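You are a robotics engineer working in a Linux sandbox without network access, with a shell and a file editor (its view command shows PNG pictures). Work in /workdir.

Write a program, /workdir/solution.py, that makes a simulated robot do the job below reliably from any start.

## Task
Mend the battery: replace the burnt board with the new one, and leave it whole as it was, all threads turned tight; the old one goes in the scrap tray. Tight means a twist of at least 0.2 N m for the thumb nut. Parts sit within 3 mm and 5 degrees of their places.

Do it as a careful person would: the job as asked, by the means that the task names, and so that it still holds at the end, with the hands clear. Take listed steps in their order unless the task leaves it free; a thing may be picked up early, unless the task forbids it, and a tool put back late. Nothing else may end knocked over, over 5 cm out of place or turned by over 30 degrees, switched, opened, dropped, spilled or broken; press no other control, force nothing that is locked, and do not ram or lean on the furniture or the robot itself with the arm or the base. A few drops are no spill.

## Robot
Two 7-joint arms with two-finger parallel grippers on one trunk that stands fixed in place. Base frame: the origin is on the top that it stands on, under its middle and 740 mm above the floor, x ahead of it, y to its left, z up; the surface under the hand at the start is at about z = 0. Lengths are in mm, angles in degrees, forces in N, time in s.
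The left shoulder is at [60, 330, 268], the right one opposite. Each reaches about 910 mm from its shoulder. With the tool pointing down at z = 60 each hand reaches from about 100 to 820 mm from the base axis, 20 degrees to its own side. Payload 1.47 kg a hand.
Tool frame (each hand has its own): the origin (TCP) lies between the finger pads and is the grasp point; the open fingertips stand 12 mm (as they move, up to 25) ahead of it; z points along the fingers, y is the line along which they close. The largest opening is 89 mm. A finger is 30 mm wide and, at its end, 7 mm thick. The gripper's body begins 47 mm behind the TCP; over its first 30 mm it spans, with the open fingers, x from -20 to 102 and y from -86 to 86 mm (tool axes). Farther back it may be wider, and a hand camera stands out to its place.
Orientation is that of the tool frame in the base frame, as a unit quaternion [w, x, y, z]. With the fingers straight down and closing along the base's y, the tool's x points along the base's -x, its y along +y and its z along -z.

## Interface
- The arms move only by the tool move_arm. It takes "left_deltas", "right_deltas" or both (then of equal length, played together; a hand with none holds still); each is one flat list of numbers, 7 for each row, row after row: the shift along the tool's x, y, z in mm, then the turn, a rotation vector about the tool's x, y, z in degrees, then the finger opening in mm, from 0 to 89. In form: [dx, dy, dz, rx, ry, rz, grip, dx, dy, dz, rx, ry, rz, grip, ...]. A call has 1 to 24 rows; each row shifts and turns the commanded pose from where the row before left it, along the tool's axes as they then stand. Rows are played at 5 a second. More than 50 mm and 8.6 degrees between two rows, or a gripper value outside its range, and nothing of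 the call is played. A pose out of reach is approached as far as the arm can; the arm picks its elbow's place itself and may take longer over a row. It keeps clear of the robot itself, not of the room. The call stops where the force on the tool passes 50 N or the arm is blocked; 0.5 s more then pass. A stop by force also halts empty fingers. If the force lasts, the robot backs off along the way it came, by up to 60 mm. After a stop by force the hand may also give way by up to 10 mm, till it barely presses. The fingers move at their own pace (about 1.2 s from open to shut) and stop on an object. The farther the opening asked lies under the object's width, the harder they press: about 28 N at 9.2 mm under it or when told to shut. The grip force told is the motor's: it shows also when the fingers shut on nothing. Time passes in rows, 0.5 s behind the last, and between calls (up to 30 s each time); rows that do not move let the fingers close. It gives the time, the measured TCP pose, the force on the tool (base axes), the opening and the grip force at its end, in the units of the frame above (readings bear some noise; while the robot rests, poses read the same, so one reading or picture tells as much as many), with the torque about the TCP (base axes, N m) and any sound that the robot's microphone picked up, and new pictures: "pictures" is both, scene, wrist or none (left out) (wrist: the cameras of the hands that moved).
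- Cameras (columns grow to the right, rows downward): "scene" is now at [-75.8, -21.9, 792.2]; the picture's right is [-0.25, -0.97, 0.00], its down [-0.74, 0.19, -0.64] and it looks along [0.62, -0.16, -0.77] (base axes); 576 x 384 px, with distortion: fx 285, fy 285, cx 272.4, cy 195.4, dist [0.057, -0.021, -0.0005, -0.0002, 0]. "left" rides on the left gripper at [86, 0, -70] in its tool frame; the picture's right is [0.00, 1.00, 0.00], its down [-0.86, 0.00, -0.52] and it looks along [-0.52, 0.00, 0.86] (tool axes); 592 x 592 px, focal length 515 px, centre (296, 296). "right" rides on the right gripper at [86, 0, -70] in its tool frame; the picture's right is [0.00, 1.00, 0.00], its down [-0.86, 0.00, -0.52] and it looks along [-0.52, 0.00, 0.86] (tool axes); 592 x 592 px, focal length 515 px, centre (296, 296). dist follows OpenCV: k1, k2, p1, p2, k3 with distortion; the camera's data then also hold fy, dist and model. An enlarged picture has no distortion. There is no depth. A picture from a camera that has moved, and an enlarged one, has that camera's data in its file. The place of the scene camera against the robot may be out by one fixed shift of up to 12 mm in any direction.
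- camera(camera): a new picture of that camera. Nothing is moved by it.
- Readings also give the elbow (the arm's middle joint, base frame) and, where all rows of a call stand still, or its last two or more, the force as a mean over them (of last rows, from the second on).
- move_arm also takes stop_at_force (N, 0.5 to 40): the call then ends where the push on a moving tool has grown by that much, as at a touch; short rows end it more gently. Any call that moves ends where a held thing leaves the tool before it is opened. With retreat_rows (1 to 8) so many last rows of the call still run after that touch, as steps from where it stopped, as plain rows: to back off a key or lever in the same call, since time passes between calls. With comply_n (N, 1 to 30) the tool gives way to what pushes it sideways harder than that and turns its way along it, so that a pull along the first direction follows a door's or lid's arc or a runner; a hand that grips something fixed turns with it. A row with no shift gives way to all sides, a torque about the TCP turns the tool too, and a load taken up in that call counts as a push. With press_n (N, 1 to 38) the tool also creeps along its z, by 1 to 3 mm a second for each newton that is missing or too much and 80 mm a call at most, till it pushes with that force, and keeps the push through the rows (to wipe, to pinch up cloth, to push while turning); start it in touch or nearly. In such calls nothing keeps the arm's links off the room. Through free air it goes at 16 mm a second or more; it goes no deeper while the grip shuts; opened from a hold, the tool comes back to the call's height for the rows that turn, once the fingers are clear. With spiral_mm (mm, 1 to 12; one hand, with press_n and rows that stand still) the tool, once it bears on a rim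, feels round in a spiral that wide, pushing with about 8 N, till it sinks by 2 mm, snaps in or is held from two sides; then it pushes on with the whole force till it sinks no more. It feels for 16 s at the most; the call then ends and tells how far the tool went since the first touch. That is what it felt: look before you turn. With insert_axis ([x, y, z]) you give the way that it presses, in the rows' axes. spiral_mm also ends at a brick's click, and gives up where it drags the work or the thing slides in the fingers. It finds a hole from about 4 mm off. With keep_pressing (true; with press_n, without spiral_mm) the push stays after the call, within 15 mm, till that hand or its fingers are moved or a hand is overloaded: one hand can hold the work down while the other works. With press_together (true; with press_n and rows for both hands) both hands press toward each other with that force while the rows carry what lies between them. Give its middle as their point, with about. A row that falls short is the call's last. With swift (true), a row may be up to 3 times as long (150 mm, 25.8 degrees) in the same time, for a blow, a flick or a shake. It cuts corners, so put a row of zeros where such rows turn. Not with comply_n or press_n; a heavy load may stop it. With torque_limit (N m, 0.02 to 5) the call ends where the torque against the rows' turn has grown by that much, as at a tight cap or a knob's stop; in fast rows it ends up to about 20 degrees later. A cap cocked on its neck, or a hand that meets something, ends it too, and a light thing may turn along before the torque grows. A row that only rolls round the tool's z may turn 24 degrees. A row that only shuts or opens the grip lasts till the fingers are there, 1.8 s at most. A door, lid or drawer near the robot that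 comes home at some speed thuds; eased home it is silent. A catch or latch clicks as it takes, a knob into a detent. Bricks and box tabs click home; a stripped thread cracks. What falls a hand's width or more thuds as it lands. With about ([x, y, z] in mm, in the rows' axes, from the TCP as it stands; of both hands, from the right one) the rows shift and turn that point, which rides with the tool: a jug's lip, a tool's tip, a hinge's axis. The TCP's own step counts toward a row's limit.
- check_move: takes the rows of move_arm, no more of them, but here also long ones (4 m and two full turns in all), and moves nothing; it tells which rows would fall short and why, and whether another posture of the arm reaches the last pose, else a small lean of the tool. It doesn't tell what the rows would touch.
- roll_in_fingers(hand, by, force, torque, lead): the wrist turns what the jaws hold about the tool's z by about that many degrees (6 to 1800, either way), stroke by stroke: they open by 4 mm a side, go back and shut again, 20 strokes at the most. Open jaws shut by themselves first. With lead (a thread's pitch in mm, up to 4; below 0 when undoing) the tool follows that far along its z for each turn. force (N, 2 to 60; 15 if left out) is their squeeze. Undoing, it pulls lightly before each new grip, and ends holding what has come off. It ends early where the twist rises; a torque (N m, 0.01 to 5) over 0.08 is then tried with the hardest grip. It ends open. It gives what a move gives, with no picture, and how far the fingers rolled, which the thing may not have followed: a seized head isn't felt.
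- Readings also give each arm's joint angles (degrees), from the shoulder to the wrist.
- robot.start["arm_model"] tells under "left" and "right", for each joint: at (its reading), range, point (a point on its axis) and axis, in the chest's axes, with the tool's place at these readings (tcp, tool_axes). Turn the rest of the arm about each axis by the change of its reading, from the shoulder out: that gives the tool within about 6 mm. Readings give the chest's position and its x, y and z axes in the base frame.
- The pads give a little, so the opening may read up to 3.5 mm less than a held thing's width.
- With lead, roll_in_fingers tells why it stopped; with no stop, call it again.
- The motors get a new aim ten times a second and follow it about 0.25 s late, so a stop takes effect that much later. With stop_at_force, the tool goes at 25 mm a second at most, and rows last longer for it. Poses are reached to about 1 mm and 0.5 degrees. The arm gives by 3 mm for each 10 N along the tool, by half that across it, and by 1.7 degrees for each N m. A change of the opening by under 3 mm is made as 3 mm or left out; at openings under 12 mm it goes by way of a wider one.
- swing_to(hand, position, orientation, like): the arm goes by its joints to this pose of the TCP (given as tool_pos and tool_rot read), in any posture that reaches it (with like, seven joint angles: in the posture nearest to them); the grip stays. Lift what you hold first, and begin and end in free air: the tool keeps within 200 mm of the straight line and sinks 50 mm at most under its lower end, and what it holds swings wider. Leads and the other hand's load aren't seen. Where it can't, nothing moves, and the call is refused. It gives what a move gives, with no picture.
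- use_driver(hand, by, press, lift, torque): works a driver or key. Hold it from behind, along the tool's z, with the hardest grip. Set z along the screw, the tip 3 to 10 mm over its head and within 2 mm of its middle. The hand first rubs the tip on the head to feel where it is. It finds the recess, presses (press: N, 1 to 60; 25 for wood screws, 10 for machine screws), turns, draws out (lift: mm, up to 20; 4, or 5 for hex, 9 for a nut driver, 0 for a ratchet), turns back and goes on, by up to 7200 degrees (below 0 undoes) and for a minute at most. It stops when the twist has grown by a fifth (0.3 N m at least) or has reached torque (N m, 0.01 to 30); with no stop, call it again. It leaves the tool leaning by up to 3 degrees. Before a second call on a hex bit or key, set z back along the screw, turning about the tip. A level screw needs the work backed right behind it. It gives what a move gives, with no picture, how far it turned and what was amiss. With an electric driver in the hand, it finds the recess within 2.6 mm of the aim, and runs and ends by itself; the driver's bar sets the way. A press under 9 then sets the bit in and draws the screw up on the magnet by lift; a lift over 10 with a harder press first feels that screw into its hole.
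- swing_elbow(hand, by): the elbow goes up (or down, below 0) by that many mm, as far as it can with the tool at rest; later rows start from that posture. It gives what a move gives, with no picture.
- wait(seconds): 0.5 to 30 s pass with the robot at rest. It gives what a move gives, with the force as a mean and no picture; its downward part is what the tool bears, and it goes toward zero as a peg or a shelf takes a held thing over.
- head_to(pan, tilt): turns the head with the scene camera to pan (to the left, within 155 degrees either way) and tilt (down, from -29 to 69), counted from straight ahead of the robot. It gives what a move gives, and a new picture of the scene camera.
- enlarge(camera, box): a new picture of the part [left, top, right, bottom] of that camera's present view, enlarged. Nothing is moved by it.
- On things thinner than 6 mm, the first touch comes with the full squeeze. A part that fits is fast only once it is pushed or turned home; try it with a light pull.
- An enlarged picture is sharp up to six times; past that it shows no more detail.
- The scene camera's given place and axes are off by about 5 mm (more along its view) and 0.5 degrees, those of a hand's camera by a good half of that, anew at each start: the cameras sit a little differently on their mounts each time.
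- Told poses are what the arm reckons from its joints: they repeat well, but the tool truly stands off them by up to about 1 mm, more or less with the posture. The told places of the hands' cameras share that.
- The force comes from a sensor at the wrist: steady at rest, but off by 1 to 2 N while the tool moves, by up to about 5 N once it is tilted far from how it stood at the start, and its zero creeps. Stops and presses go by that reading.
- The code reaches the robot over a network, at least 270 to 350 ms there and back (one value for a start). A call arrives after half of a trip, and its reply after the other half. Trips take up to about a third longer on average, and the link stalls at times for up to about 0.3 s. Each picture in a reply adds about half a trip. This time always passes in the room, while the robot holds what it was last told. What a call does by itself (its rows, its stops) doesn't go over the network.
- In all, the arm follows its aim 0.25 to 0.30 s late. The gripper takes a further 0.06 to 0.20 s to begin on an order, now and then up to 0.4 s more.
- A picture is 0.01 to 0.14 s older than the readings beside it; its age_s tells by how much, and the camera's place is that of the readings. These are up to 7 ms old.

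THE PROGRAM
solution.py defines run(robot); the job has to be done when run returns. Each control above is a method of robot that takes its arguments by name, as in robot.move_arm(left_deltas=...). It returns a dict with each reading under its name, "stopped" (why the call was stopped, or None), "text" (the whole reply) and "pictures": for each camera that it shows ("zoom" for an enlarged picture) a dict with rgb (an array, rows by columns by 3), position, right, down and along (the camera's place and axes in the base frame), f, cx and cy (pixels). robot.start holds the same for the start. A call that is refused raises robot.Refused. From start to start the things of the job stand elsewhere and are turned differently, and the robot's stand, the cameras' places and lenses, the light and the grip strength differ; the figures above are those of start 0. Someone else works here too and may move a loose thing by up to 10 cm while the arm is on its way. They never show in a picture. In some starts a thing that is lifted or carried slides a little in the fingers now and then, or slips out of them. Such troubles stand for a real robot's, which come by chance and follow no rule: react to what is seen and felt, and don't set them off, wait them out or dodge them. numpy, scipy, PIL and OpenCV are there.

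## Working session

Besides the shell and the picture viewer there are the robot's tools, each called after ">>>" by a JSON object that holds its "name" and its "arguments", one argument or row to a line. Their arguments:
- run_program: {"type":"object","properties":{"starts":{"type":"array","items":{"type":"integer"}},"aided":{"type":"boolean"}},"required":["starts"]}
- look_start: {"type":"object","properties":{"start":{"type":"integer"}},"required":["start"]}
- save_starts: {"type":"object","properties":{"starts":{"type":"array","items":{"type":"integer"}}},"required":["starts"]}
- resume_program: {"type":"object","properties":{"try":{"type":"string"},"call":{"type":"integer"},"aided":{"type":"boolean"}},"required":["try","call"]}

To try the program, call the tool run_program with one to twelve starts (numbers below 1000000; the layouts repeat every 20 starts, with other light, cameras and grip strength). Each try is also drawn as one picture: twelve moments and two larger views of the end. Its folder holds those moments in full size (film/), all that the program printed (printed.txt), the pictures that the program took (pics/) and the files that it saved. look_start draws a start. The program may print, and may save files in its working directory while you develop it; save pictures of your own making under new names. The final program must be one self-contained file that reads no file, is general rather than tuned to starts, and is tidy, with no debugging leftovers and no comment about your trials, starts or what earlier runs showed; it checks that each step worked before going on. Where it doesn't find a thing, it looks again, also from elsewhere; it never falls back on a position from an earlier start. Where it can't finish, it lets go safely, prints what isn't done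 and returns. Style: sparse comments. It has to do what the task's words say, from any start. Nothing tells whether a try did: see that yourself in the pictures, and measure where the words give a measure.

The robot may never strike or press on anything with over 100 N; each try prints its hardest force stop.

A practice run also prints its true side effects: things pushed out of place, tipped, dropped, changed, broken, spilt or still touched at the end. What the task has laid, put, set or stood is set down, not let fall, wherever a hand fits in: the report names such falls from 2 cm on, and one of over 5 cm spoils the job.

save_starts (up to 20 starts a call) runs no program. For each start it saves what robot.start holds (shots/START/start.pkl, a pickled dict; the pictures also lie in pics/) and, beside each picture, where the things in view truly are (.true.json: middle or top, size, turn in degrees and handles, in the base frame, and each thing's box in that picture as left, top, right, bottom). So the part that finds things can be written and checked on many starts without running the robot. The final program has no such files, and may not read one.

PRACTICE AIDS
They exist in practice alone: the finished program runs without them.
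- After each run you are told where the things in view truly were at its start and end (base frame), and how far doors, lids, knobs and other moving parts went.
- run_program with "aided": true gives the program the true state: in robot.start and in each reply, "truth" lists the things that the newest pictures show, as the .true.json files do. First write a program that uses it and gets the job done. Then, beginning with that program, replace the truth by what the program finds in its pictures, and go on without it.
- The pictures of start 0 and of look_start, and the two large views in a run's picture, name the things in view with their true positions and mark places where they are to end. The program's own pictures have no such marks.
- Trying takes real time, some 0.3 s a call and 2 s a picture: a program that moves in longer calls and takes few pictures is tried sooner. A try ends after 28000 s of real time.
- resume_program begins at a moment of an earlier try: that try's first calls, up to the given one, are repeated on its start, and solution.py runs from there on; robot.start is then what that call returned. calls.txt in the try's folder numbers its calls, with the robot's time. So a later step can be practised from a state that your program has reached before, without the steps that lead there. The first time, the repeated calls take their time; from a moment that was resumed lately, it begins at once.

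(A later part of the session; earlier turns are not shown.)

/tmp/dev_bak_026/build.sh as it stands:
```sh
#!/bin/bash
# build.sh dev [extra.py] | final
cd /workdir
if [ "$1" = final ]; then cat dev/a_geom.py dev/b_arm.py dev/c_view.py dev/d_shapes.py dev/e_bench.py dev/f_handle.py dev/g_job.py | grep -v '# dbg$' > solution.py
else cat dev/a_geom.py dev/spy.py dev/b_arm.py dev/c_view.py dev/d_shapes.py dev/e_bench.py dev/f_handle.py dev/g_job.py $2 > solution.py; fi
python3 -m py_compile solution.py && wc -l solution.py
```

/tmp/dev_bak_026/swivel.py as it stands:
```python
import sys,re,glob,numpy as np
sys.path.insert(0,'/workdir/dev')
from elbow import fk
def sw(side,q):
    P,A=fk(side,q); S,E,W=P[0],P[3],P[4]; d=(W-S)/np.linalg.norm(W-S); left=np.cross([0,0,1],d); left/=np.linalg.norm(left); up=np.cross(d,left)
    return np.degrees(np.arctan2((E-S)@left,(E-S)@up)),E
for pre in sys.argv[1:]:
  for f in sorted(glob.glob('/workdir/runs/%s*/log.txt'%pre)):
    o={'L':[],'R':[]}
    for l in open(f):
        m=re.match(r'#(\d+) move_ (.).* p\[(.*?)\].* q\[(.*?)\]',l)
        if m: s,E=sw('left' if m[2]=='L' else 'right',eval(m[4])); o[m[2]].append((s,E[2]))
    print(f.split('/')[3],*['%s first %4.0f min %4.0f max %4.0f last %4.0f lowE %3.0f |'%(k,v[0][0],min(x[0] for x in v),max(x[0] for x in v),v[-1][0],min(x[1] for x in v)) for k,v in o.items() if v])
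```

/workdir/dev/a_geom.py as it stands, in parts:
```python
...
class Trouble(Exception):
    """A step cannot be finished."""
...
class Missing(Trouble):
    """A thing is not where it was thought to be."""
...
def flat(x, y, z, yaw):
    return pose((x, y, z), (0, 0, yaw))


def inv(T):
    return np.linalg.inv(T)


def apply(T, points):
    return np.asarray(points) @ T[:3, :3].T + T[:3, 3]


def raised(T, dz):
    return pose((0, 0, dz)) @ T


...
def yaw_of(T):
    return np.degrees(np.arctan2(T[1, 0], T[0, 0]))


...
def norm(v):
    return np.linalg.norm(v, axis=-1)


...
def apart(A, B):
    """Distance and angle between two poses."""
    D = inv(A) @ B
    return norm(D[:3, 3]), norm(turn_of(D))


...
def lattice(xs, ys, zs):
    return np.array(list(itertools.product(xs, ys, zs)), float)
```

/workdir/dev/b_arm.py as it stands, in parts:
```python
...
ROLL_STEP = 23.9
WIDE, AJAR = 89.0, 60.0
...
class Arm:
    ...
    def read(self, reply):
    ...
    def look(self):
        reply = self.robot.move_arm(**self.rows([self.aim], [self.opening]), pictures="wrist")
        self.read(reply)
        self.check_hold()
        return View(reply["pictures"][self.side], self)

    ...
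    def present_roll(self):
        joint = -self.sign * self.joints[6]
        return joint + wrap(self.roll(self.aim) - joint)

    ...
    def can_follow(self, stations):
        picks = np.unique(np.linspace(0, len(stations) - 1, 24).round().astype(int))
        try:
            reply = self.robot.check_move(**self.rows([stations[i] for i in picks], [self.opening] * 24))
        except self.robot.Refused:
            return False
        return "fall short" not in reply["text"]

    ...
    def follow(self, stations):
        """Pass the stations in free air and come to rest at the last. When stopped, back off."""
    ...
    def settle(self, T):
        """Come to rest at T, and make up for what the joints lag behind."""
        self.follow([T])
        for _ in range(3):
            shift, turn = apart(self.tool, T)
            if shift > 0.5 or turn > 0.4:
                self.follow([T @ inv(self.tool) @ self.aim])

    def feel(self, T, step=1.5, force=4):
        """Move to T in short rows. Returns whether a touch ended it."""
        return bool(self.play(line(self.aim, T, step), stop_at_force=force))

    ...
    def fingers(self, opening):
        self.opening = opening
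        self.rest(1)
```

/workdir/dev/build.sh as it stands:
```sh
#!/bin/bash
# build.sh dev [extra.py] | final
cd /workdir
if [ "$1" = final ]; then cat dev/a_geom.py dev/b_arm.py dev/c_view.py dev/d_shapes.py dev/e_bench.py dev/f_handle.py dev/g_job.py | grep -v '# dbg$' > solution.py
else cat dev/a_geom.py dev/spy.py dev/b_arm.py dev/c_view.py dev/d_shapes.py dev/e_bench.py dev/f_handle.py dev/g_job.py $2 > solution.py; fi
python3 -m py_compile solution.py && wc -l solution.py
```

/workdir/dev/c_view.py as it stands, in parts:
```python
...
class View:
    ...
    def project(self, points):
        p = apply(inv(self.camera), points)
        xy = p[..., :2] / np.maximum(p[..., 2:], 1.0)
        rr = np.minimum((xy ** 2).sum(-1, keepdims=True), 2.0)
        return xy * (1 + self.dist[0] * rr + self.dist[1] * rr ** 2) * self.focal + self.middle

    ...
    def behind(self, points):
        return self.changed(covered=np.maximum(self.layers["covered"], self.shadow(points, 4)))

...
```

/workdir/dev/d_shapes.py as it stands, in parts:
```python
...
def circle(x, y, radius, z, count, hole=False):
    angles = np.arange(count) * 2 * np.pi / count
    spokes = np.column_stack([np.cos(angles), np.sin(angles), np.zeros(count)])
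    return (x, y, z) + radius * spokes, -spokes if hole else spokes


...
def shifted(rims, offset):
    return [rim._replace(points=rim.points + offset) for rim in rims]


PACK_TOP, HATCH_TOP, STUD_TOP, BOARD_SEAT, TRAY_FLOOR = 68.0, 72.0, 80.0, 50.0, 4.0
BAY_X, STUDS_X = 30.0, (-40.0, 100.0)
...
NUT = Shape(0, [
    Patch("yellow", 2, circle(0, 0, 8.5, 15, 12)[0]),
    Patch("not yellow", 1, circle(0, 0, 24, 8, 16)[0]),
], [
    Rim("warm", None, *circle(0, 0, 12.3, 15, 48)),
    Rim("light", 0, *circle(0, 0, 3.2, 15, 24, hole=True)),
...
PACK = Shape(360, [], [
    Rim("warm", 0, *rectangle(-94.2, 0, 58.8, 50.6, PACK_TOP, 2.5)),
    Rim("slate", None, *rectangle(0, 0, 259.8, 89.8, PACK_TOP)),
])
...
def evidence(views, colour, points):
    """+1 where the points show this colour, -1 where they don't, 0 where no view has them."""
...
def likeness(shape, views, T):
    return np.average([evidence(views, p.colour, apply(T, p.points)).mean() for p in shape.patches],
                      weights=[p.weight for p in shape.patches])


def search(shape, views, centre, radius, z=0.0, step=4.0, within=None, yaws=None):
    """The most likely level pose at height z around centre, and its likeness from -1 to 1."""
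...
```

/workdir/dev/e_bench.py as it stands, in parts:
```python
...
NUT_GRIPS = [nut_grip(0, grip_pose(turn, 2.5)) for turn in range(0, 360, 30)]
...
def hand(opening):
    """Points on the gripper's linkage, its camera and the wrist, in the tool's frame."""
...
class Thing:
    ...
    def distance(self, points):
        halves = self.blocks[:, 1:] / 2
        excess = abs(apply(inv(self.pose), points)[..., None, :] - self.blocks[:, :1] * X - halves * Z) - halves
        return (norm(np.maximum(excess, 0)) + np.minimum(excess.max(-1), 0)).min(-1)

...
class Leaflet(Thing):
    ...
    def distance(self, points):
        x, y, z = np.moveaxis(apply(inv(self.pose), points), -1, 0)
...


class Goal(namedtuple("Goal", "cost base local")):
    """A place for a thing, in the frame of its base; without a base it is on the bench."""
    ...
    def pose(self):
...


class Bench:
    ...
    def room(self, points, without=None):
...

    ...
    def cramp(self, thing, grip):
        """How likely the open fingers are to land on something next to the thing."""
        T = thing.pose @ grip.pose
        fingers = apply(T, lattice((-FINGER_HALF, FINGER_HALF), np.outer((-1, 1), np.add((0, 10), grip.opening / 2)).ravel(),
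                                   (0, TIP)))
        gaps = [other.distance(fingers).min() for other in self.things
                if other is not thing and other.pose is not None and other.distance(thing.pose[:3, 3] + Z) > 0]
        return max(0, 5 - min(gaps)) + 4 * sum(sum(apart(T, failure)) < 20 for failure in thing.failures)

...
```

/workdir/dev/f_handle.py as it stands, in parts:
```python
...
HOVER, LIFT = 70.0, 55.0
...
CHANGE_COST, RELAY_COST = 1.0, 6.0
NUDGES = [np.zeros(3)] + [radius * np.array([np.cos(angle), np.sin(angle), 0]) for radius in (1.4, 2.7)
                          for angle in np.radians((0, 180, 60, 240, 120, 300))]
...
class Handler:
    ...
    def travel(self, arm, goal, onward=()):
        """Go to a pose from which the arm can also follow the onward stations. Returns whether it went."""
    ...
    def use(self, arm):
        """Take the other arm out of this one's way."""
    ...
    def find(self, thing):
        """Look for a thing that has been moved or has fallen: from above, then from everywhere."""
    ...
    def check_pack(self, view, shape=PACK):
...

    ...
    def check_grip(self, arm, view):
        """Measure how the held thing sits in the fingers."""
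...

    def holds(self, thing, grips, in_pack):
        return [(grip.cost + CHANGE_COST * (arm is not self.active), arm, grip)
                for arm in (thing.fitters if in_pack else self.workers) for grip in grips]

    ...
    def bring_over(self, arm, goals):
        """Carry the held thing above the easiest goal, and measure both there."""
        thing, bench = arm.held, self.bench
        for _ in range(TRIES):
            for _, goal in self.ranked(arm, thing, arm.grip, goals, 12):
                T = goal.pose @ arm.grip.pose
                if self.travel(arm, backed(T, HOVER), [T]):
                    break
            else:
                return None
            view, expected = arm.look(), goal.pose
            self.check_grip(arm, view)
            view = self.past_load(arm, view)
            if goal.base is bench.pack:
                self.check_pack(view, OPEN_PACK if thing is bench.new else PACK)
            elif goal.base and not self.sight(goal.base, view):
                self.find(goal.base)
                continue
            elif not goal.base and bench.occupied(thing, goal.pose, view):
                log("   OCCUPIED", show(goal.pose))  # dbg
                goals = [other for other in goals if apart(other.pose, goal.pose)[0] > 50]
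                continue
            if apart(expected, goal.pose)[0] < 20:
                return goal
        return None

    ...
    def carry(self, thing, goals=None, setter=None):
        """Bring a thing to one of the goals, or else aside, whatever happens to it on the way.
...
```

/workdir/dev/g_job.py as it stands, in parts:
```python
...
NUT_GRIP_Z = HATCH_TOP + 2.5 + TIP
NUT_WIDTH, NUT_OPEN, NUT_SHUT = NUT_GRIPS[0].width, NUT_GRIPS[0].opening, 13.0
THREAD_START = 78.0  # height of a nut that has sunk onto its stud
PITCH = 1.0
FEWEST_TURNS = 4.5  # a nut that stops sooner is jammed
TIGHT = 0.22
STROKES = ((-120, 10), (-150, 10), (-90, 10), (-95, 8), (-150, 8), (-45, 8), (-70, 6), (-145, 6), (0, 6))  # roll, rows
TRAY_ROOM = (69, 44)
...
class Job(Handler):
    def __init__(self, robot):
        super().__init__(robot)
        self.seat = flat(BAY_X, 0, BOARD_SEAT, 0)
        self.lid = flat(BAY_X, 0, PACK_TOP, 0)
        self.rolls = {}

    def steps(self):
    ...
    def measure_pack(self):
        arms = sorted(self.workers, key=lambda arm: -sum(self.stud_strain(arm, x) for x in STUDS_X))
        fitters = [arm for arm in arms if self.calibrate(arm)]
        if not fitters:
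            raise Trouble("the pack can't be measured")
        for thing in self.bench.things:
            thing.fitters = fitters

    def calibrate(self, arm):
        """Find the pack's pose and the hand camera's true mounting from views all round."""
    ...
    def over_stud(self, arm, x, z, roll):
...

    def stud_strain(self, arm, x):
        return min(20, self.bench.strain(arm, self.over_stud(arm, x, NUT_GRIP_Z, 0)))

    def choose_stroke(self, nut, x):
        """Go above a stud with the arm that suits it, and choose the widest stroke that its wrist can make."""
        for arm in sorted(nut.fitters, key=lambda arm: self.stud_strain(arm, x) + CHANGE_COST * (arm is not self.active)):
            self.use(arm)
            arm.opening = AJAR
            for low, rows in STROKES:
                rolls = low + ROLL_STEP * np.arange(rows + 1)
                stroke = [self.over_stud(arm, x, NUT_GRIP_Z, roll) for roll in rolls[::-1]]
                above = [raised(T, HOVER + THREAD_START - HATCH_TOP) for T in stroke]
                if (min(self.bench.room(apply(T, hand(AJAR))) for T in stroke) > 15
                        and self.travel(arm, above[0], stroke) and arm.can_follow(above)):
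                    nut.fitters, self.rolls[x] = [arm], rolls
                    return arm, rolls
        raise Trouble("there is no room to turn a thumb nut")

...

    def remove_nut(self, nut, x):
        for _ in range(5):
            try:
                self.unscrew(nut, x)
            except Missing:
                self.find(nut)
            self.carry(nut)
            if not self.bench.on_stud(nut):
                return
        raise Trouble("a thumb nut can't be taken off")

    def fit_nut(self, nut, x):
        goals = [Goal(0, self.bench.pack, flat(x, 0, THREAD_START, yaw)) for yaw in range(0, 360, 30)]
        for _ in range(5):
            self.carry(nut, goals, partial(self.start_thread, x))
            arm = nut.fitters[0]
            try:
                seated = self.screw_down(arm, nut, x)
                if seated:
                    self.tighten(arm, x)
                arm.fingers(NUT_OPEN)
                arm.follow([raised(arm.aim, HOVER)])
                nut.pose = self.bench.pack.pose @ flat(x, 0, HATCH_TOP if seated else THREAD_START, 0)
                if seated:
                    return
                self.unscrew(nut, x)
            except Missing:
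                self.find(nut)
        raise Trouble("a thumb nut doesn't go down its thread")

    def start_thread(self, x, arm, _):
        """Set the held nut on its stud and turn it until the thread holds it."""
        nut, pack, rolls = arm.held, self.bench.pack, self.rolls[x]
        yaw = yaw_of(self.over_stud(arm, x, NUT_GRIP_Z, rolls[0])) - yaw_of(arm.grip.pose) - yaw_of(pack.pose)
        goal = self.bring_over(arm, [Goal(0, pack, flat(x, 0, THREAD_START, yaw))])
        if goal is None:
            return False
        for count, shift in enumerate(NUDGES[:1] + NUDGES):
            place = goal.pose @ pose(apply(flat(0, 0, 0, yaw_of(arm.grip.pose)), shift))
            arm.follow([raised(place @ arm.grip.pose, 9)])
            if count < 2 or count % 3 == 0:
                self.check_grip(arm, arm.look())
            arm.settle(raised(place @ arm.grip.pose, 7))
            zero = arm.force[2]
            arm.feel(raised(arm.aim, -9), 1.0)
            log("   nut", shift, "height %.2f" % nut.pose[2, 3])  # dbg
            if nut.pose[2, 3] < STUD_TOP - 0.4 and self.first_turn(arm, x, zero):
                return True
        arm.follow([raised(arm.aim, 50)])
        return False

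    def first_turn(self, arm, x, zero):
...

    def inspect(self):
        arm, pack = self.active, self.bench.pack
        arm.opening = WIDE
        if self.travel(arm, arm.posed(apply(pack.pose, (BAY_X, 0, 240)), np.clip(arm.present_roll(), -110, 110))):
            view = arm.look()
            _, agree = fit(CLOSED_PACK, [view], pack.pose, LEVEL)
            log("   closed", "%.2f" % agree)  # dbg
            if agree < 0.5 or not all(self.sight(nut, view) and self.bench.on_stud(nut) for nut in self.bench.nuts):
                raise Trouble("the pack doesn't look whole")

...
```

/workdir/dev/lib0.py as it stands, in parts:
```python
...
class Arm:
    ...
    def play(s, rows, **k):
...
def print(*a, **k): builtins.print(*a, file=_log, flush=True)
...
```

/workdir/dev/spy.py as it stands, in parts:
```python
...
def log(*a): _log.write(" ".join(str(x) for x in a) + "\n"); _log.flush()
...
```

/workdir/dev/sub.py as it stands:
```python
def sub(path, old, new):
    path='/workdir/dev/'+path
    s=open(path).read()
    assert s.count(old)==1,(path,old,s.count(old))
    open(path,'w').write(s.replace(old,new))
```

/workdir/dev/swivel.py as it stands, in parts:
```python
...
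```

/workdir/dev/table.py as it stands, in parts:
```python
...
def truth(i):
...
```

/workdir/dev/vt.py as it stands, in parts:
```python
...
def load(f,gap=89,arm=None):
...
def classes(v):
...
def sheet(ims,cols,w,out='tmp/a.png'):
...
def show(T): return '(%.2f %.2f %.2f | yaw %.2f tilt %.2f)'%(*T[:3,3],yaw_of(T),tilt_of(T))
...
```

View /workdir/tmp/a.png

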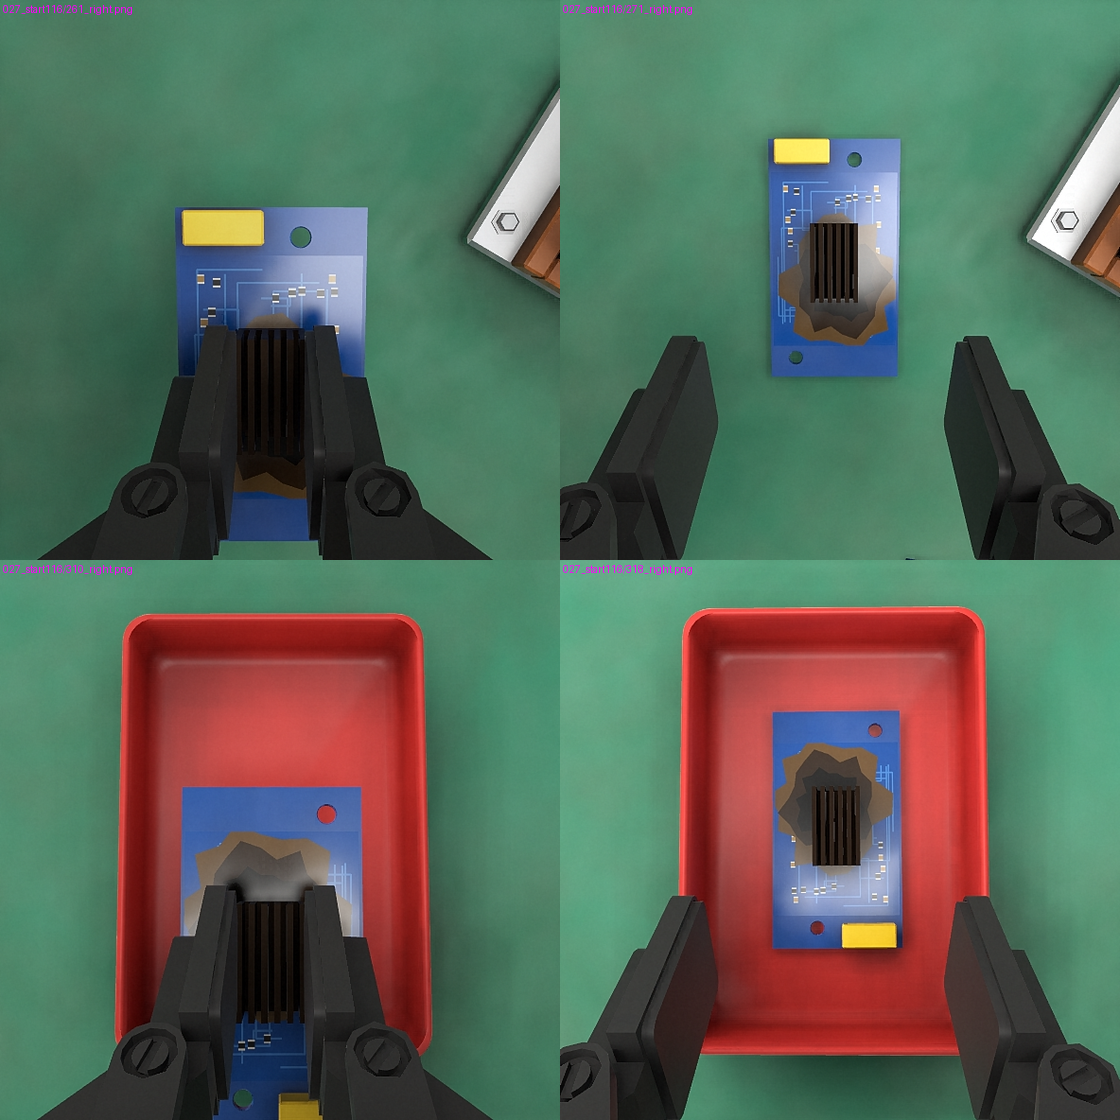

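```bash
cd /workdir && python3 dev/swivel.py 027; cat > tmp/tr.py <<'EOF'
import sys; sys.path.insert(0,'dev')
from vt import *
hull=lattice(np.linspace(-1, 1, 5), (-1, 0, 1), (0, 2)) * (48,26,8)
ims=[]
for n,b,c in ((242,flat(761.7,-102.1,67.9,-19.6),(788,-112)),(310,flat(774.8,-94.1,67.3,159),(801,-105))):
    v=load('runs/027_start116/pics/%d_right'%n,18); v=v.behind(apply(b,hull))
    T,l=search(TRAY,[v],c,45,0.0,2.5); print(show(T),l)
    for d in range(-10,45,5):
        T2=flat(832,-117,0,159.2)@pose((d,0,0)); print(d,[('%.2f'%evidence([v],p.colour,apply(T2,p.points)).mean()) for p in TRAY.patches], '%.2f'%likeness(TRAY,[v],T2))
    o=np.uint8(v.rgb).copy(); T2=flat(832,-117,0,159.2)
    for p in TRAY.patches:
        P=apply(T2,p.points); e=evidence([v],p.colour,P)
        for q,s in zip(v.project(P),e): cv2.circle(o,tuple(np.int32(q)),3,(0,255,0) if s>.3 else (255,255,0) if s>-.3 else (0,0,255),-1)
    ims+= [o,classes(v)]
sheet(ims,2,500)
EOF
python3 tmp/tr.py
```

```text
027_start114 L first   -5 min  -16 max   57 last   57 lowE 460 | R first  -71 min  -71 max   34 last    6 lowE 366 |
027_start115 L first   -3 min   -5 max   57 last   57 lowE 379 | R first  -22 min  -71 max   35 last  -17 lowE 356 |
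027_start116 R first    7 min  -98 max   35 last  -10 lowE 243 |
027_start117 L first   -1 min  -16 max   50 last   12 lowE 272 | R first   33 min  -47 max   33 last  -21 lowE 453 |
027_start119 L first   -8 min  -23 max   52 last   25 lowE 455 | R first  -43 min  -43 max   36 last   11 lowE 387 |
027_start127 L first    1 min  -11 max   44 last    3 lowE 421 | R first   24 min  -30 max   31 last  -30 lowE 431 |
027_start131 L first  -10 min  -49 max   50 last    7 lowE 455 | R first  -37 min  -37 max    7 last    5 lowE 423 |
027_start137 L first    1 min  -45 max   99 last  -19 lowE 286 | R first   26 min  -39 max   31 last  -26 lowE 422 |
027_start144 L first   -1 min   -5 max   30 last   30 lowE 556 | R first  -57 min  -57 max   29 last   -1 lowE 527 |
027_start152 L first   -2 min  -22 max   89 last   89 lowE 434 | R first  -62 min  -62 max   38 last   11 lowE 443 |
027_start158 L first   -9 min  -38 max   44 last   25 lowE 450 | R first  -68 min  -68 max   26 last   -4 lowE 441 |
027_start161 L first   -1 min  -10 max   59 last   59 lowE 412 | R first  -57 min  -57 max   42 last    7 lowE 471 |
(803.00 -104.50 0.00 | yaw 162.97 tilt 0.00) 0.5461538461538461
-10 ['0.40', '0.42'] 0.41
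-5 ['0.42', '0.50'] 0.45
0 ['0.45', '0.50'] 0.47
5 ['0.42', '0.52'] 0.46
10 ['0.40', '0.54'] 0.45
15 ['0.33', '0.50'] 0.38
20 ['0.38', '0.54'] 0.43
25 ['0.38', '0.52'] 0.42
30 ['0.53', '0.52'] 0.52
35 ['0.53', '0.52'] 0.52
40 ['0.47', '0.35'] 0.43
(836.00 -115.00 0.00 | yaw 160.43 tilt 0.00) 0.7038461538461539
-10 ['0.33', '0.75'] 0.47
-5 ['0.70', '0.73'] 0.71
0 ['0.70', '0.71'] 0.70
5 ['0.65', '0.37'] 0.56
10 ['0.65', '0.29'] 0.53
15 ['0.60', '0.29'] 0.50
20 ['0.60', '0.25'] 0.48
25 ['0.60', '0.25'] 0.48
30 ['0.55', '0.25'] 0.45
35 ['0.55', '0.21'] 0.44
40 ['0.50', '0.21'] 0.40
```

View /workdir/tmp/a.png

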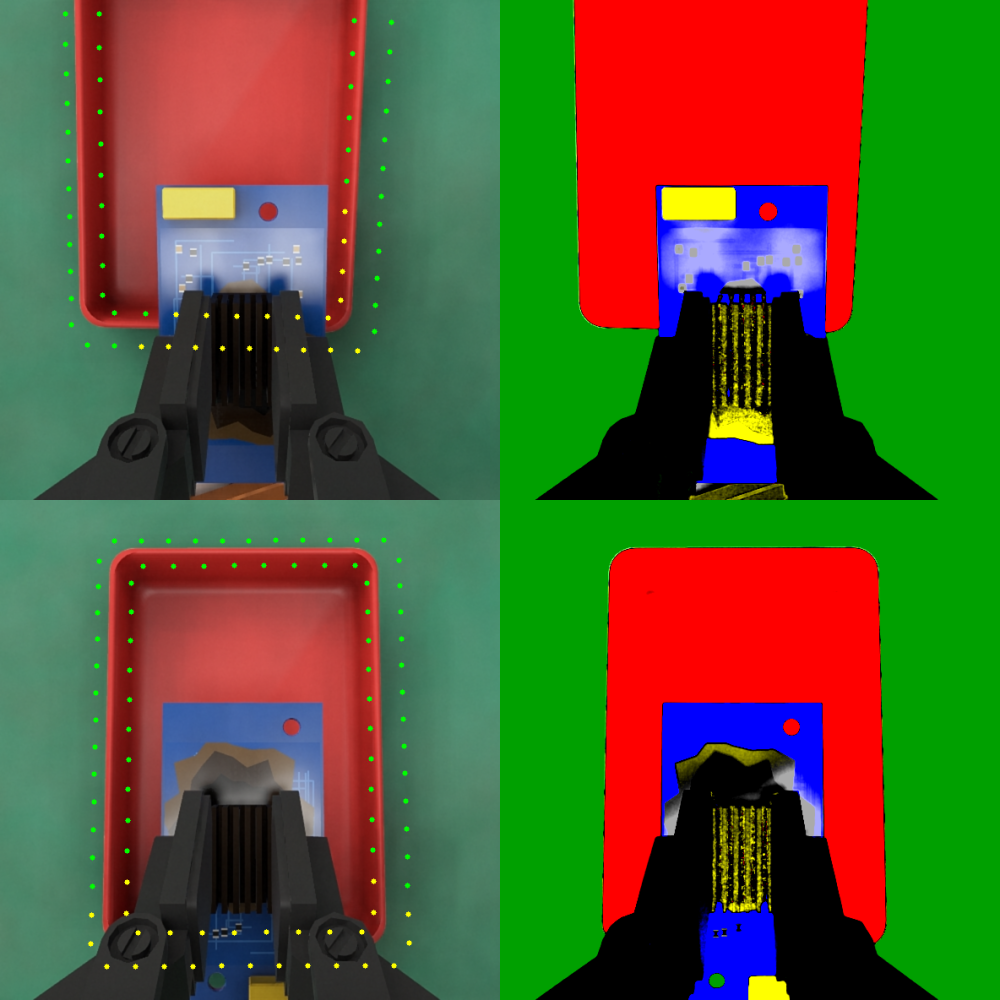

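```bash
cd /workdir && cat > tmp/trays.py <<'EOF'
import re,glob,numpy as np
for f in sorted(glob.glob('runs/02[1-7]*/log.txt'), key=lambda f:int(f.split('start')[1].split('/')[0])%20):
    t=open(f).read()
    sp=re.findall(r'spot scrap tray (\S+) \((\S+) (\S+) ',t); se=re.findall(r'seen scrap tray (\S+) \((\S+) (\S+) \S+\|(\S+)',t)
    pk=re.findall(r'spot pack (\S+) \((\S+) (\S+) ',t); ca=re.findall(r'calibrated \w+ \((\S+) (\S+) ',t)
    if not se: continue
    last=np.array(se[-1][1:3],float)
    print(f[5:-8], 'true',last, 'rough',(np.array(sp[-1][1:],float)-last).round(), sp[-1][0], 'pack',(np.array(pk[-1][1:],float)-np.array(ca[0],float)).round(), 'seen',[ (s[0],*(np.array(s[1:3],float)-last).round().astype(int).tolist()) for s in se[:-1]], 'moved' if 'scrapt' in t[t.find('== take off'):] and len(set(re.findall(r'scrapt,\[\d+',t)))>1 else '')
EOF
python3 tmp/trays.py
```

```text
024_start100 true [ 873.7 -106.5] rough [-6.  2.] 0.81 pack [3. 0.] seen [('0.98', 0, 0)] 
025_start100 true [ 873.4 -106.5] rough [-5.  2.] 0.81 pack [3. 1.] seen [('0.98', 0, 0)] 
027_start161 true [ 226.1 -312.1] rough [-14.   0.] 0.88 pack [-8. -1.] seen [('0.93', -1, 0)] 
021_start101 true [ 225.9 -311.6] rough [-22.   8.] 0.92 pack [-16.  -2.] seen [('0.58', -5, -2)] 
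026_start101 true [ 226.1 -311.7] rough [-22.   8.] 0.92 pack [-16.  -2.] seen [('0.65', 0, 0), ('0.92', 2, 1)] 
024_start102 true [ 325.7 -346.3] rough [-10.   2.] 0.89 pack [-9.  2.] seen [('0.96', 4, 6)] 
026_start103 true [ 223.4 -388.1] rough [-11.  12.] 0.71 pack [-9.  1.] seen [('0.95', 2, 8)] 
024_start104 true [ 267.4 -262. ] rough [17. -2.] 0.94 pack [7. 5.] seen [('1.00', -1, 6)] 
026_start105 true [ 874.8 -125.6] rough [ 9. 14.] 0.86 pack [11.  2.] seen [('0.97', 0, 0)] 
024_start106 true [250.   99.3] rough [10.  5.] 0.97 pack [6. 6.] seen [('1.00', 7, 5)] 
026_start107 true [ 214.3 -355.2] rough [ 6. -5.] 0.71 pack [14. -3.] seen [('0.98', 0, 0)] 
021_start107 true [ 213.8 -355.3] rough [ 6. -5.] 0.71 pack [14. -2.] seen [('0.80', 1, 6)] 
027_start127 true [ 214.1 -355.8] rough [ 6. -4.] 0.83 pack [-8. -2.] seen [('0.95', 0, 0)] 
021_start108 true [ 251.5 -303.8] rough [8. 8.] 0.97 pack [ 7. 10.] seen [('0.85', 1, 4)] 
026_start108 true [ 251.4 -304.1] rough [9. 8.] 0.97 pack [ 7. 10.] seen [('0.82', 0, -1)] 
026_start109 true [ 806.1 -163.3] rough [-2.  3.] 0.76 pack [2. 2.] seen [('0.98', 0, 0)] 
026_start110 true [ 872.4 -101.7] rough [-4. -2.] 0.88 pack [ 2. -7.] seen [('0.98', 0, 0)] 
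025_start111 true [164.  -11.7] rough [8. 4.] 0.96 pack [7. 1.] seen [('1.00', -1, -2)] 
021_start111 true [163.9 -11.3] rough [8. 3.] 0.96 pack [7. 1.] seen [('0.90', -1, -3)] 
027_start131 true [164.5 -10. ] rough [-0. 10.] 0.99 pack [7. 1.] seen [('1.00', -1, -2)] 
024_start112 true [ 204.4 -311.8] rough [ 8. -0.] 0.47 pack [ 7. -6.] seen [('0.97', -1, -2)] 
027_start152 true [ 203.9 -312.3] rough [ 0. -8.] 0.90 pack [ 6. -7.] seen [('0.98', 0, 0)] 
021_start112 true [ 204.4 -311.9] rough [ 8. -0.] 0.45 pack [ 7. -6.] seen [('0.82', 0, -1)] 
021_start113 true [ 272.1 -278.9] rough [-4.  7.] 0.99 pack [-9. 10.] seen [('0.82', -3, 8)] 
026_start113 true [ 271.9 -278.8] rough [-4.  7.] 0.99 pack [-9. 10.] seen [('0.98', -3, 7)] 
027_start114 true [ 250.  -249.9] rough [-6. 10.] 0.99 pack [-1.  9.] seen [('0.96', -1, 7)] 
027_start115 true [ 260.9 -327.6] rough [-9. -0.] 0.98 pack [-10.  -7.] seen [('0.96', 0, -3)] 
021_start116 true [ 831.8 -116.9] rough [-36.  13.] 0.86 pack [-28.   9.] seen [('0.97', -26, 10), ('1.00', 0, 0), ('0.97', 0, 0)] 
027_start116 true [ 832.  -117.1] rough [-44.   5.] 0.88 pack [-28.   9.] seen [('0.83', -31, 12), ('0.91', -18, 7), ('1.00', 0, 0), ('0.98', 0, 0)] 
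027_start117 true [ 170.3 -478.1] rough [2. 6.] 0.87 pack [ 7. -5.] seen [('0.98', 0, 0)] 
027_start137 true [ 169.1 -478. ] rough [ 3. -2.] 0.92 pack [ 7. -5.] seen [('0.99', 2, 8)] 
027_start158 true [150.9 -72. ] rough [-11.   0.] 0.99 pack [-9.  1.] seen [('0.98', 0, -7)] 
024_start118 true [153.  -72.2] rough [3. 0.] 0.98 pack [-1.  2.] seen [('1.00', -1, 8)] 
021_start118 true [152.1 -72.2] rough [4. 0.] 0.98 pack [-1.  2.] seen [('0.79', 0, 0)] 
027_start119 true [ 262.5 -259.4] rough [-10. -13.] 0.94 pack [-17.  -7.] seen [('0.97', -1, -2)] 
021_start119 true [ 262.8 -259.2] rough [-11. -13.] 0.94 pack [-17.  -7.] seen [('0.82', -1, -2)] 
```

```bash
cd /workdir && cat > tmp/trays.py <<'EOF'
import re,glob,sys,numpy as np
sys.path.insert(0,'dev')
from table import truth
E={'leaflet':[], 'new board':[]}
for f in sorted(glob.glob('runs/02[1-7]*/log.txt'), key=lambda f:int(f.split('start')[1].split('/')[0])%20):
    t=open(f).read(); n=int(f.split('start')[1].split('/')[0])%20
    pk=re.findall(r'spot pack (\S+) \((\S+) (\S+) ',t); ca=re.findall(r'calibrated \w+ \((\S+) (\S+) ',t)
    if not ca: continue
    dp=np.array(pk[-1][1:],float)-np.array(ca[0],float); tr=truth(n); o=[]
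    for name in E:
        sp=re.findall(r'spot %s (\S+) \((\S+) (\S+) '%name,t[:t.find('== measure')])
        T=[x for x in (tr.values() if isinstance(tr,dict) else tr) if (x[0] if isinstance(x,list) else x)['name']==name] 
        if not T: o.append(None); continue
        T=T[0][0] if isinstance(T[0],list) else T[0]
        d=np.array(sp[-1][1:],float)-T['centre'][:2]; E[name].append((np.linalg.norm(d),np.linalg.norm(d-dp))); o.append(d.round())
    print(f[5:-8],dp.round(),*o)
for k,v in E.items(): print(k,np.mean(v,0),np.max(v,0))
EOF
cat dev/table.py | head -8; python3 tmp/trays.py | tail -42
```

```text
import json,glob,pickle
def truth(i):
    th={}
    for f in glob.glob(f'/workdir/shots/{i}/pics/*.true.json'):
        for t in json.load(open(f))['things']:
            n=t['name']
            if n=='scrap': th.setdefault('scrap tray',dict(centre=t['top'],yaw=t['yaw']))
            elif n!='thumb nut': th[n]=tTraceback (most recent call last):
  File "/workdir/tmp/trays.py", line 12, in <module>
    T=[x for x in (tr.values() if isinstance(tr,dict) else tr) if (x[0] if isinstance(x,list) else x)['name']==name]
                                                                  ~~~~~~~~~~~~~~~~~~~~~~~~~~~~~~~~~~~^^^^^^^^
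KeyError: 'name'
```

```bash
cd /workdir && python3 - <<'EOF'
s=open('tmp/trays.py').read()
s=s.replace("T=[x for x in (tr.values() if isinstance(tr,dict) else tr) if (x[0] if isinstance(x,list) else x)['name']==name] ","T=tr.get(name)").replace("T=T[0][0] if isinstance(T[0],list) else T[0]","")
open('tmp/trays.py','w').write(s)
EOF
python3 tmp/trays.py | tail -42
```

```text
024_start104 [7. 5.] [7. 4.] [13. -3.]
023_start105 [11.  2.] [21.  7.] [17.  3.]
026_start105 [11.  2.] [21.  7.] [17.  3.]
023_start146 [13.  6.] [16.  8.] [-3.  3.]
023_start166 [-10.  -1.] [-8.  0.] [5. 3.]
023_start126 [-25.  15.] [-16.  16.] [10.  3.]
023_start106 [6. 6.] [8. 8.] [-3.  3.]
024_start106 [6. 6.] [8. 8.] [-3.  3.]
026_start107 [14. -3.] [ 7. -5.] [11. -5.]
021_start107 [14. -2.] [ 7. -5.] [11. -5.]
025_start107 [14. -3.] [ 7. -5.] [11. -5.]
027_start127 [-8. -2.] [-1. -5.] [-11.  -5.]
024_start107 [14. -3.] [ 7. -5.] [11. -5.]
021_start108 [ 7. 10.] [6. 5.] [10.  5.]
026_start108 [ 7. 10.] [6. 5.] [10.  5.]
026_start109 [2. 2.] None [ 5. -1.]
023_start109 [2. 2.] None [ 5. -5.]
026_start110 [ 2. -7.] [ 1. -4.] [ 6. -3.]
023_start110 [ 2. -7.] [ 1. -4.] [ 6. -3.]
025_start111 [7. 1.] [ 4. -2.] None
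024_start111 [7. 1.] [ 4. -2.] None
021_start111 [7. 1.] [ 4. -2.] None
027_start131 [7. 1.] [4. 6.] None
024_start112 [ 7. -6.] [ 8. -7.] [ 7. -6.]
027_start152 [ 6. -7.] [ 0. -7.] [  7. -10.]
021_start112 [ 7. -6.] [ 8. -7.] [ 7. -6.]
021_start113 [-9. 10.] [-4.  4.] [-3. 10.]
026_start113 [-9. 10.] [-4.  4.] [-3. 10.]
027_start114 [-1.  9.] [-7.  9.] [-4.  9.]
021_start115 [-10.  -7.] [-4.  2.] [-6. -6.]
027_start115 [-10.  -7.] [-4.  2.] [-6. -6.]
021_start116 [-28.   9.] [-6.  3.] [-25.  12.]
027_start116 [-28.   9.] [-14.   3.] [-30.   3.]
027_start117 [ 7. -5.] [ 7. -3.] [ 8. -5.]
027_start137 [ 7. -5.] [ 7. -3.] [ 8. -5.]
027_start158 [-9.  1.] [-6. -2.] [1. 1.]
024_start118 [-1.  2.] [2. 6.] [-3. -3.]
021_start118 [-1.  2.] [2. 6.] [-3. -3.]
027_start119 [-17.  -7.] [-3. -4.] [-12. -15.]
021_start119 [-17.  -7.] [-3. -4.] [-12. -15.]
leaflet [8.28881639 6.17481124] [22.627417   22.70704736]
new board [10.69378232  6.55332003] [29.88277096 37.01080923]
```

```bash
cd /workdir && cp -r dev /tmp/dev_bak_027
cd dev && python3 - <<'EOF'
from sub import sub
sub('g_job.py','''        arms = sorted(self.workers, key=lambda arm: -sum(self.stud_strain(arm, x) for x in STUDS_X))
        fitters = [arm for arm in arms if self.calibrate(arm)]
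        if not fitters:
            raise Trouble("the pack can't be measured")
        for thing in self.bench.things:
            thing.fitters = fitters
''','''        """Measure the pack with each arm. What its rough place was out by also corrects its neighbours."""
        bench, rough = self.bench, self.bench.pack.pose[:3, 3]
        arms = sorted(self.workers, key=lambda arm: -sum(self.stud_strain(arm, x) for x in STUDS_X))
        fitters = [arm for arm in arms if self.calibrate(arm)]
        if not fitters:
            raise Trouble("the pack can't be measured")
        for thing in bench.things:
            thing.fitters = fitters
        for thing in (bench.tray, bench.leaflet):
            thing.pose = pose(bench.pack.pose[:3, 3] - rough) @ thing.pose
''')
old=open('g_job.py').read()
a=old.index('    def choose_stroke(self'); b=old.index('    def remove_nut(self')
new='''    def choose_stroke(self, arm, x, way):
        """Go above a stud, to the start of the widest stroke that the wrist can make. Returns whether it has one."""
        for low, rows in STROKES:
            rolls = low + ROLL_STEP * np.arange(rows + 1)
            stroke = [self.over_stud(arm, x, NUT_GRIP_Z, roll) for roll in rolls[::way]]
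            above = [raised(T, HOVER + THREAD_START - HATCH_TOP) for T in stroke]
            if (min(self.bench.room(apply(T, hand(AJAR)), arm.held) for T in stroke) > 15
                    and self.travel(arm, above[0], stroke) and arm.can_follow(above)):
                self.rolls = rolls
                return True
        return False

    def straddle(self, nut, x, z):
        """Bring the open fingers of the arm that suits it down round a nut on its stud."""
        for arm in sorted(nut.fitters, key=lambda arm: self.stud_strain(arm, x) + self.change_cost(arm)):
            self.use(arm)
            arm.opening = AJAR
            if self.choose_stroke(arm, x, UNDO):
                break
        else:
            raise Trouble("there is no room to turn a thumb nut")
        nut.fitters = [arm]
        self.check_pack(arm.look(), PACK._replace(rims=PACK.rims + shifted(NUT.rims, (x, 0, nut.pose[2, 3]))))
        arm.opening = NUT_OPEN
        arm.follow([self.over_stud(arm, x, z + 22, self.rolls[-1])])
        if arm.feel(raised(arm.aim, -22), 4, 8):
            raise Missing(nut)
        return arm

    def check_nut(self, arm, nut):
        if abs(arm.gap - NUT_WIDTH) > 2.5:
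            arm.fingers(NUT_OPEN)
            raise Missing(nut)

    def inch(self, arm, nut, x, first, last):
        """Turn a seated nut in small steps with the hardest grip, and give the twist after each."""
        arm.fingers(NUT_OPEN)
        arm.follow([self.over_stud(arm, x, NUT_GRIP_Z, first)])
        zero, way = arm.twist, np.sign(last - first)
        arm.fingers(0.0)
        self.check_nut(arm, nut)
        for roll in np.arange(first, last, 4 * way)[1:]:
            arm.play([self.over_stud(arm, x, NUT_GRIP_Z, roll)])
            yield way * (arm.twist - zero)

    def loosen(self, arm, nut, x):
        """Work a nut back until it runs free for longer than the fingers take to slip from rib to rib."""
        for _ in range(24):
            twists = []
            for twist in self.inch(arm, nut, x, self.rolls[-1], self.rolls[0]):
                twists.append(twist)
                if len(twists) > 8 and max(twists[-8:]) < FREE:
                    log("   loose", np.array(twists))  # dbg
                    return
        raise Trouble("a thumb nut doesn't come loose")

    def unscrew(self, nut, x):
        """Turn a nut back stroke by stroke, until a light pull lifts it off."""
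        arm = self.straddle(nut, x, NUT_GRIP_Z)
        lead, zero, z = PITCH * np.ptp(self.rolls) / 360, arm.force[2], NUT_GRIP_Z
        self.loosen(arm, nut, x)
        for _ in range(int(9 * PITCH / lead)):
            back = self.wound(arm, x, z, self.rolls[-1])
            stroke = [self.over_stud(arm, x, z, roll) for roll in self.rolls[::UNDO]]
            openings = [arm.opening] + [NUT_OPEN] * len(back) + [NUT_SHUT] * (len(stroke) + 1)
            if arm.play(back[:1] + back + stroke + [raised(stroke[-1], 2.6)], openings):
                break
            self.check_nut(arm, nut)
            z = min(z + lead, NUT_GRIP_Z + 6.5)
            if arm.force[2] - zero > -2.5 and not arm.feel(raised(arm.aim, 8), 2, 5):
                arm.held, arm.grip = nut, NUT_GRIPS[0]
                arm.follow([raised(arm.aim, 40)])
                return
        arm.fingers(NUT_OPEN)
        raise Missing(nut)

'''
s=old[:a]+new+old[b:]
s=s.replace('''    def stud_strain(self, arm, x):''','''    def wound(self, arm, x, z, roll):
        """Rows over a stud from the wrist's present roll to this one."""
        return [self.over_stud(arm, x, z, r) for r in np.linspace(arm.present_roll(), roll, len(self.rolls))]

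    def stud_strain(self, arm, x):''')
a=s.index('    def fit_nut(self'); b=s.index('    def inspect(self')
s=s[:a]+'''    def fit_nut(self, nut, x):
        goals = [Goal(0, self.bench.pack, flat(x, 0, THREAD_START, yaw)) for yaw in range(0, 360, 30)]
        for _ in range(5):
            self.carry(nut, goals, partial(self.start_thread, x))
            try:
                arm = self.active if self.active.held else self.straddle(nut, x, NUT_GRIP_Z + 5)
                seated = self.screw_down(arm, nut, x)
                if seated:
                    self.tighten(arm, nut, x)
                arm.fingers(NUT_OPEN)
                arm.follow([raised(arm.aim, HOVER)])
                nut.pose = self.bench.pack.pose @ flat(x, 0, HATCH_TOP if seated else THREAD_START, 0)
                if seated:
                    return
                self.unscrew(nut, x)
            except Missing:
                self.find(nut)
        raise Trouble("a thumb nut doesn't go down its thread")

    def start_thread(self, x, arm, _):
        """Set the held nut on its stud and turn it until the thread holds it."""
        nut, pack = arm.held, self.bench.pack
        if not self.choose_stroke(arm, x, DO_UP):
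            return False
        yaw = yaw_of(arm.aim) - yaw_of(arm.grip.pose) - yaw_of(pack.pose)
        goal = self.bring_over(arm, [Goal(0, pack, flat(x, 0, THREAD_START, yaw))])
        if goal is None:
            return False
        for count, shift in enumerate(NUDGES[:1] + NUDGES):
            place = goal.pose @ pose(apply(flat(0, 0, 0, yaw_of(arm.grip.pose)), shift))
            arm.follow([raised(place @ arm.grip.pose, 9)])
            if count < 2 or count % 3 == 0:
                self.check_grip(arm, arm.look())
            arm.settle(raised(place @ arm.grip.pose, 7))
            zero = arm.force[2]
            arm.feel(raised(arm.aim, -9), 1.0)
            log("   nut", shift, "height %.2f" % nut.pose[2, 3])  # dbg
            if nut.pose[2, 3] < STUD_TOP - 0.4 and self.first_turn(arm, zero):
                return True
        arm.follow([raised(arm.aim, 50)])
        return False

    def first_turn(self, arm, zero):
        """One stroke from the start of the thread, undone again unless a light pull shows that it holds."""
        place = raised(arm.aim, -0.8) @ inv(arm.grip.pose)
        turns, first = np.arange(0, np.ptp(self.rolls), 8.2), arm.present_roll()
        helix = [place @ flat(0, 0, -PITCH * turn / 360, -turn) @ arm.grip.pose for turn in turns]
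        if not arm.play(helix, torque_limit=0.15):
            arm.play([raised(helix[-1], 3.4)] * 3)
            holds = arm.force[2] - zero < -2.5
            arm.play(helix[-1:])
            if holds:
                return True
        arm.play(helix[:np.searchsorted(turns, arm.present_roll() - first) + 1][::-1])
        return False

    def screw_down(self, arm, nut, x):
        """Turn a nut from the start of its thread until it stops. Returns whether it went all the way."""
        rolls, turns, stops = self.rolls, 0, 0
        if arm.held:
            arm.held, turns = None, np.ptp(rolls) / 360
            arm.fingers(NUT_OPEN)
            arm.follow([self.over_stud(arm, x, NUT_GRIP_Z + 4.5, rolls[-1])])
        while turns < 10 and stops < (1 if turns > FEWEST_TURNS else 3):
            z = NUT_GRIP_Z + max(0, 5.2 - PITCH * turns)
            back = self.wound(arm, x, z, rolls[0])
            arm.play(back + back[-1:], [NUT_OPEN] * len(back) + [NUT_SHUT])
            self.check_nut(arm, nut)
            stopped = arm.play([self.over_stud(arm, x, z, roll) for roll in rolls[1:]], torque_limit=0.15)
            stops = stops + 1 if stopped else 0
            turns += (arm.present_roll() - rolls[0]) / 360
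        log("   turns %.2f" % turns)  # dbg
        return stops > 0 and turns > FEWEST_TURNS

    def tighten(self, arm, nut, x):
        """Turn on until the wrist feels the twist that is asked, with some to spare."""
        for attempt in range(6):
            first = np.clip(arm.present_roll() - 20, self.rolls[0], self.rolls[-1] - 60)
            twists = list(self.inch(arm, nut, x, first, first + 58))
            log("   twists", np.array(twists))  # dbg
            if max(twists) >= TIGHT + 0.02 * max(0, 2 - attempt):
                return
        raise Trouble("a thumb nut doesn't get tight")

'''+s[b:]
s=s.replace('TIGHT = 0.22\n','FREE, TIGHT = 0.12, 0.22  # twists in N m\nDO_UP, UNDO = 1, -1\n').replace('        self.rolls = {}\n','        self.rolls = None  # the wrist\'s stroke at the stud in hand\n')
open('g_job.py','w').write(s)
sub('f_handle.py','''    def holds(self, thing, grips, in_pack):
        return [(grip.cost + CHANGE_COST * (arm is not self.active), arm, grip)''','''    def change_cost(self, arm):
        return 0.0 if arm is self.active else CHANGE_COST

    def holds(self, thing, grips, in_pack):
        return [(grip.cost + self.change_cost(arm), arm, grip)''')
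sub('f_handle.py','if apart(expected, goal.pose)[0] < 20:','if apart(expected, goal.pose)[0] < 10:')
sub('e_bench.py','''        gaps = [other.distance(fingers).min() for other in self.things
                if other is not thing and other.pose is not None and other.distance(thing.pose[:3, 3] + Z) > 0]
        return max(0, 5 - min(gaps)) + 4 * sum(''','''        gap = min(other.distance(fingers).min() for other in self.things
                  if other is not thing and other.pose is not None and other.distance(thing.pose[:3, 3] + Z) > 0)
        return max(0, 5 - gap) + 6 * (gap < 0) + 4 * sum(''')
EOF
cd .. && grep -n "self.rolls\[x\]" dev/*.py; dev/build.sh dev
```

```text
1677 solution.py
```

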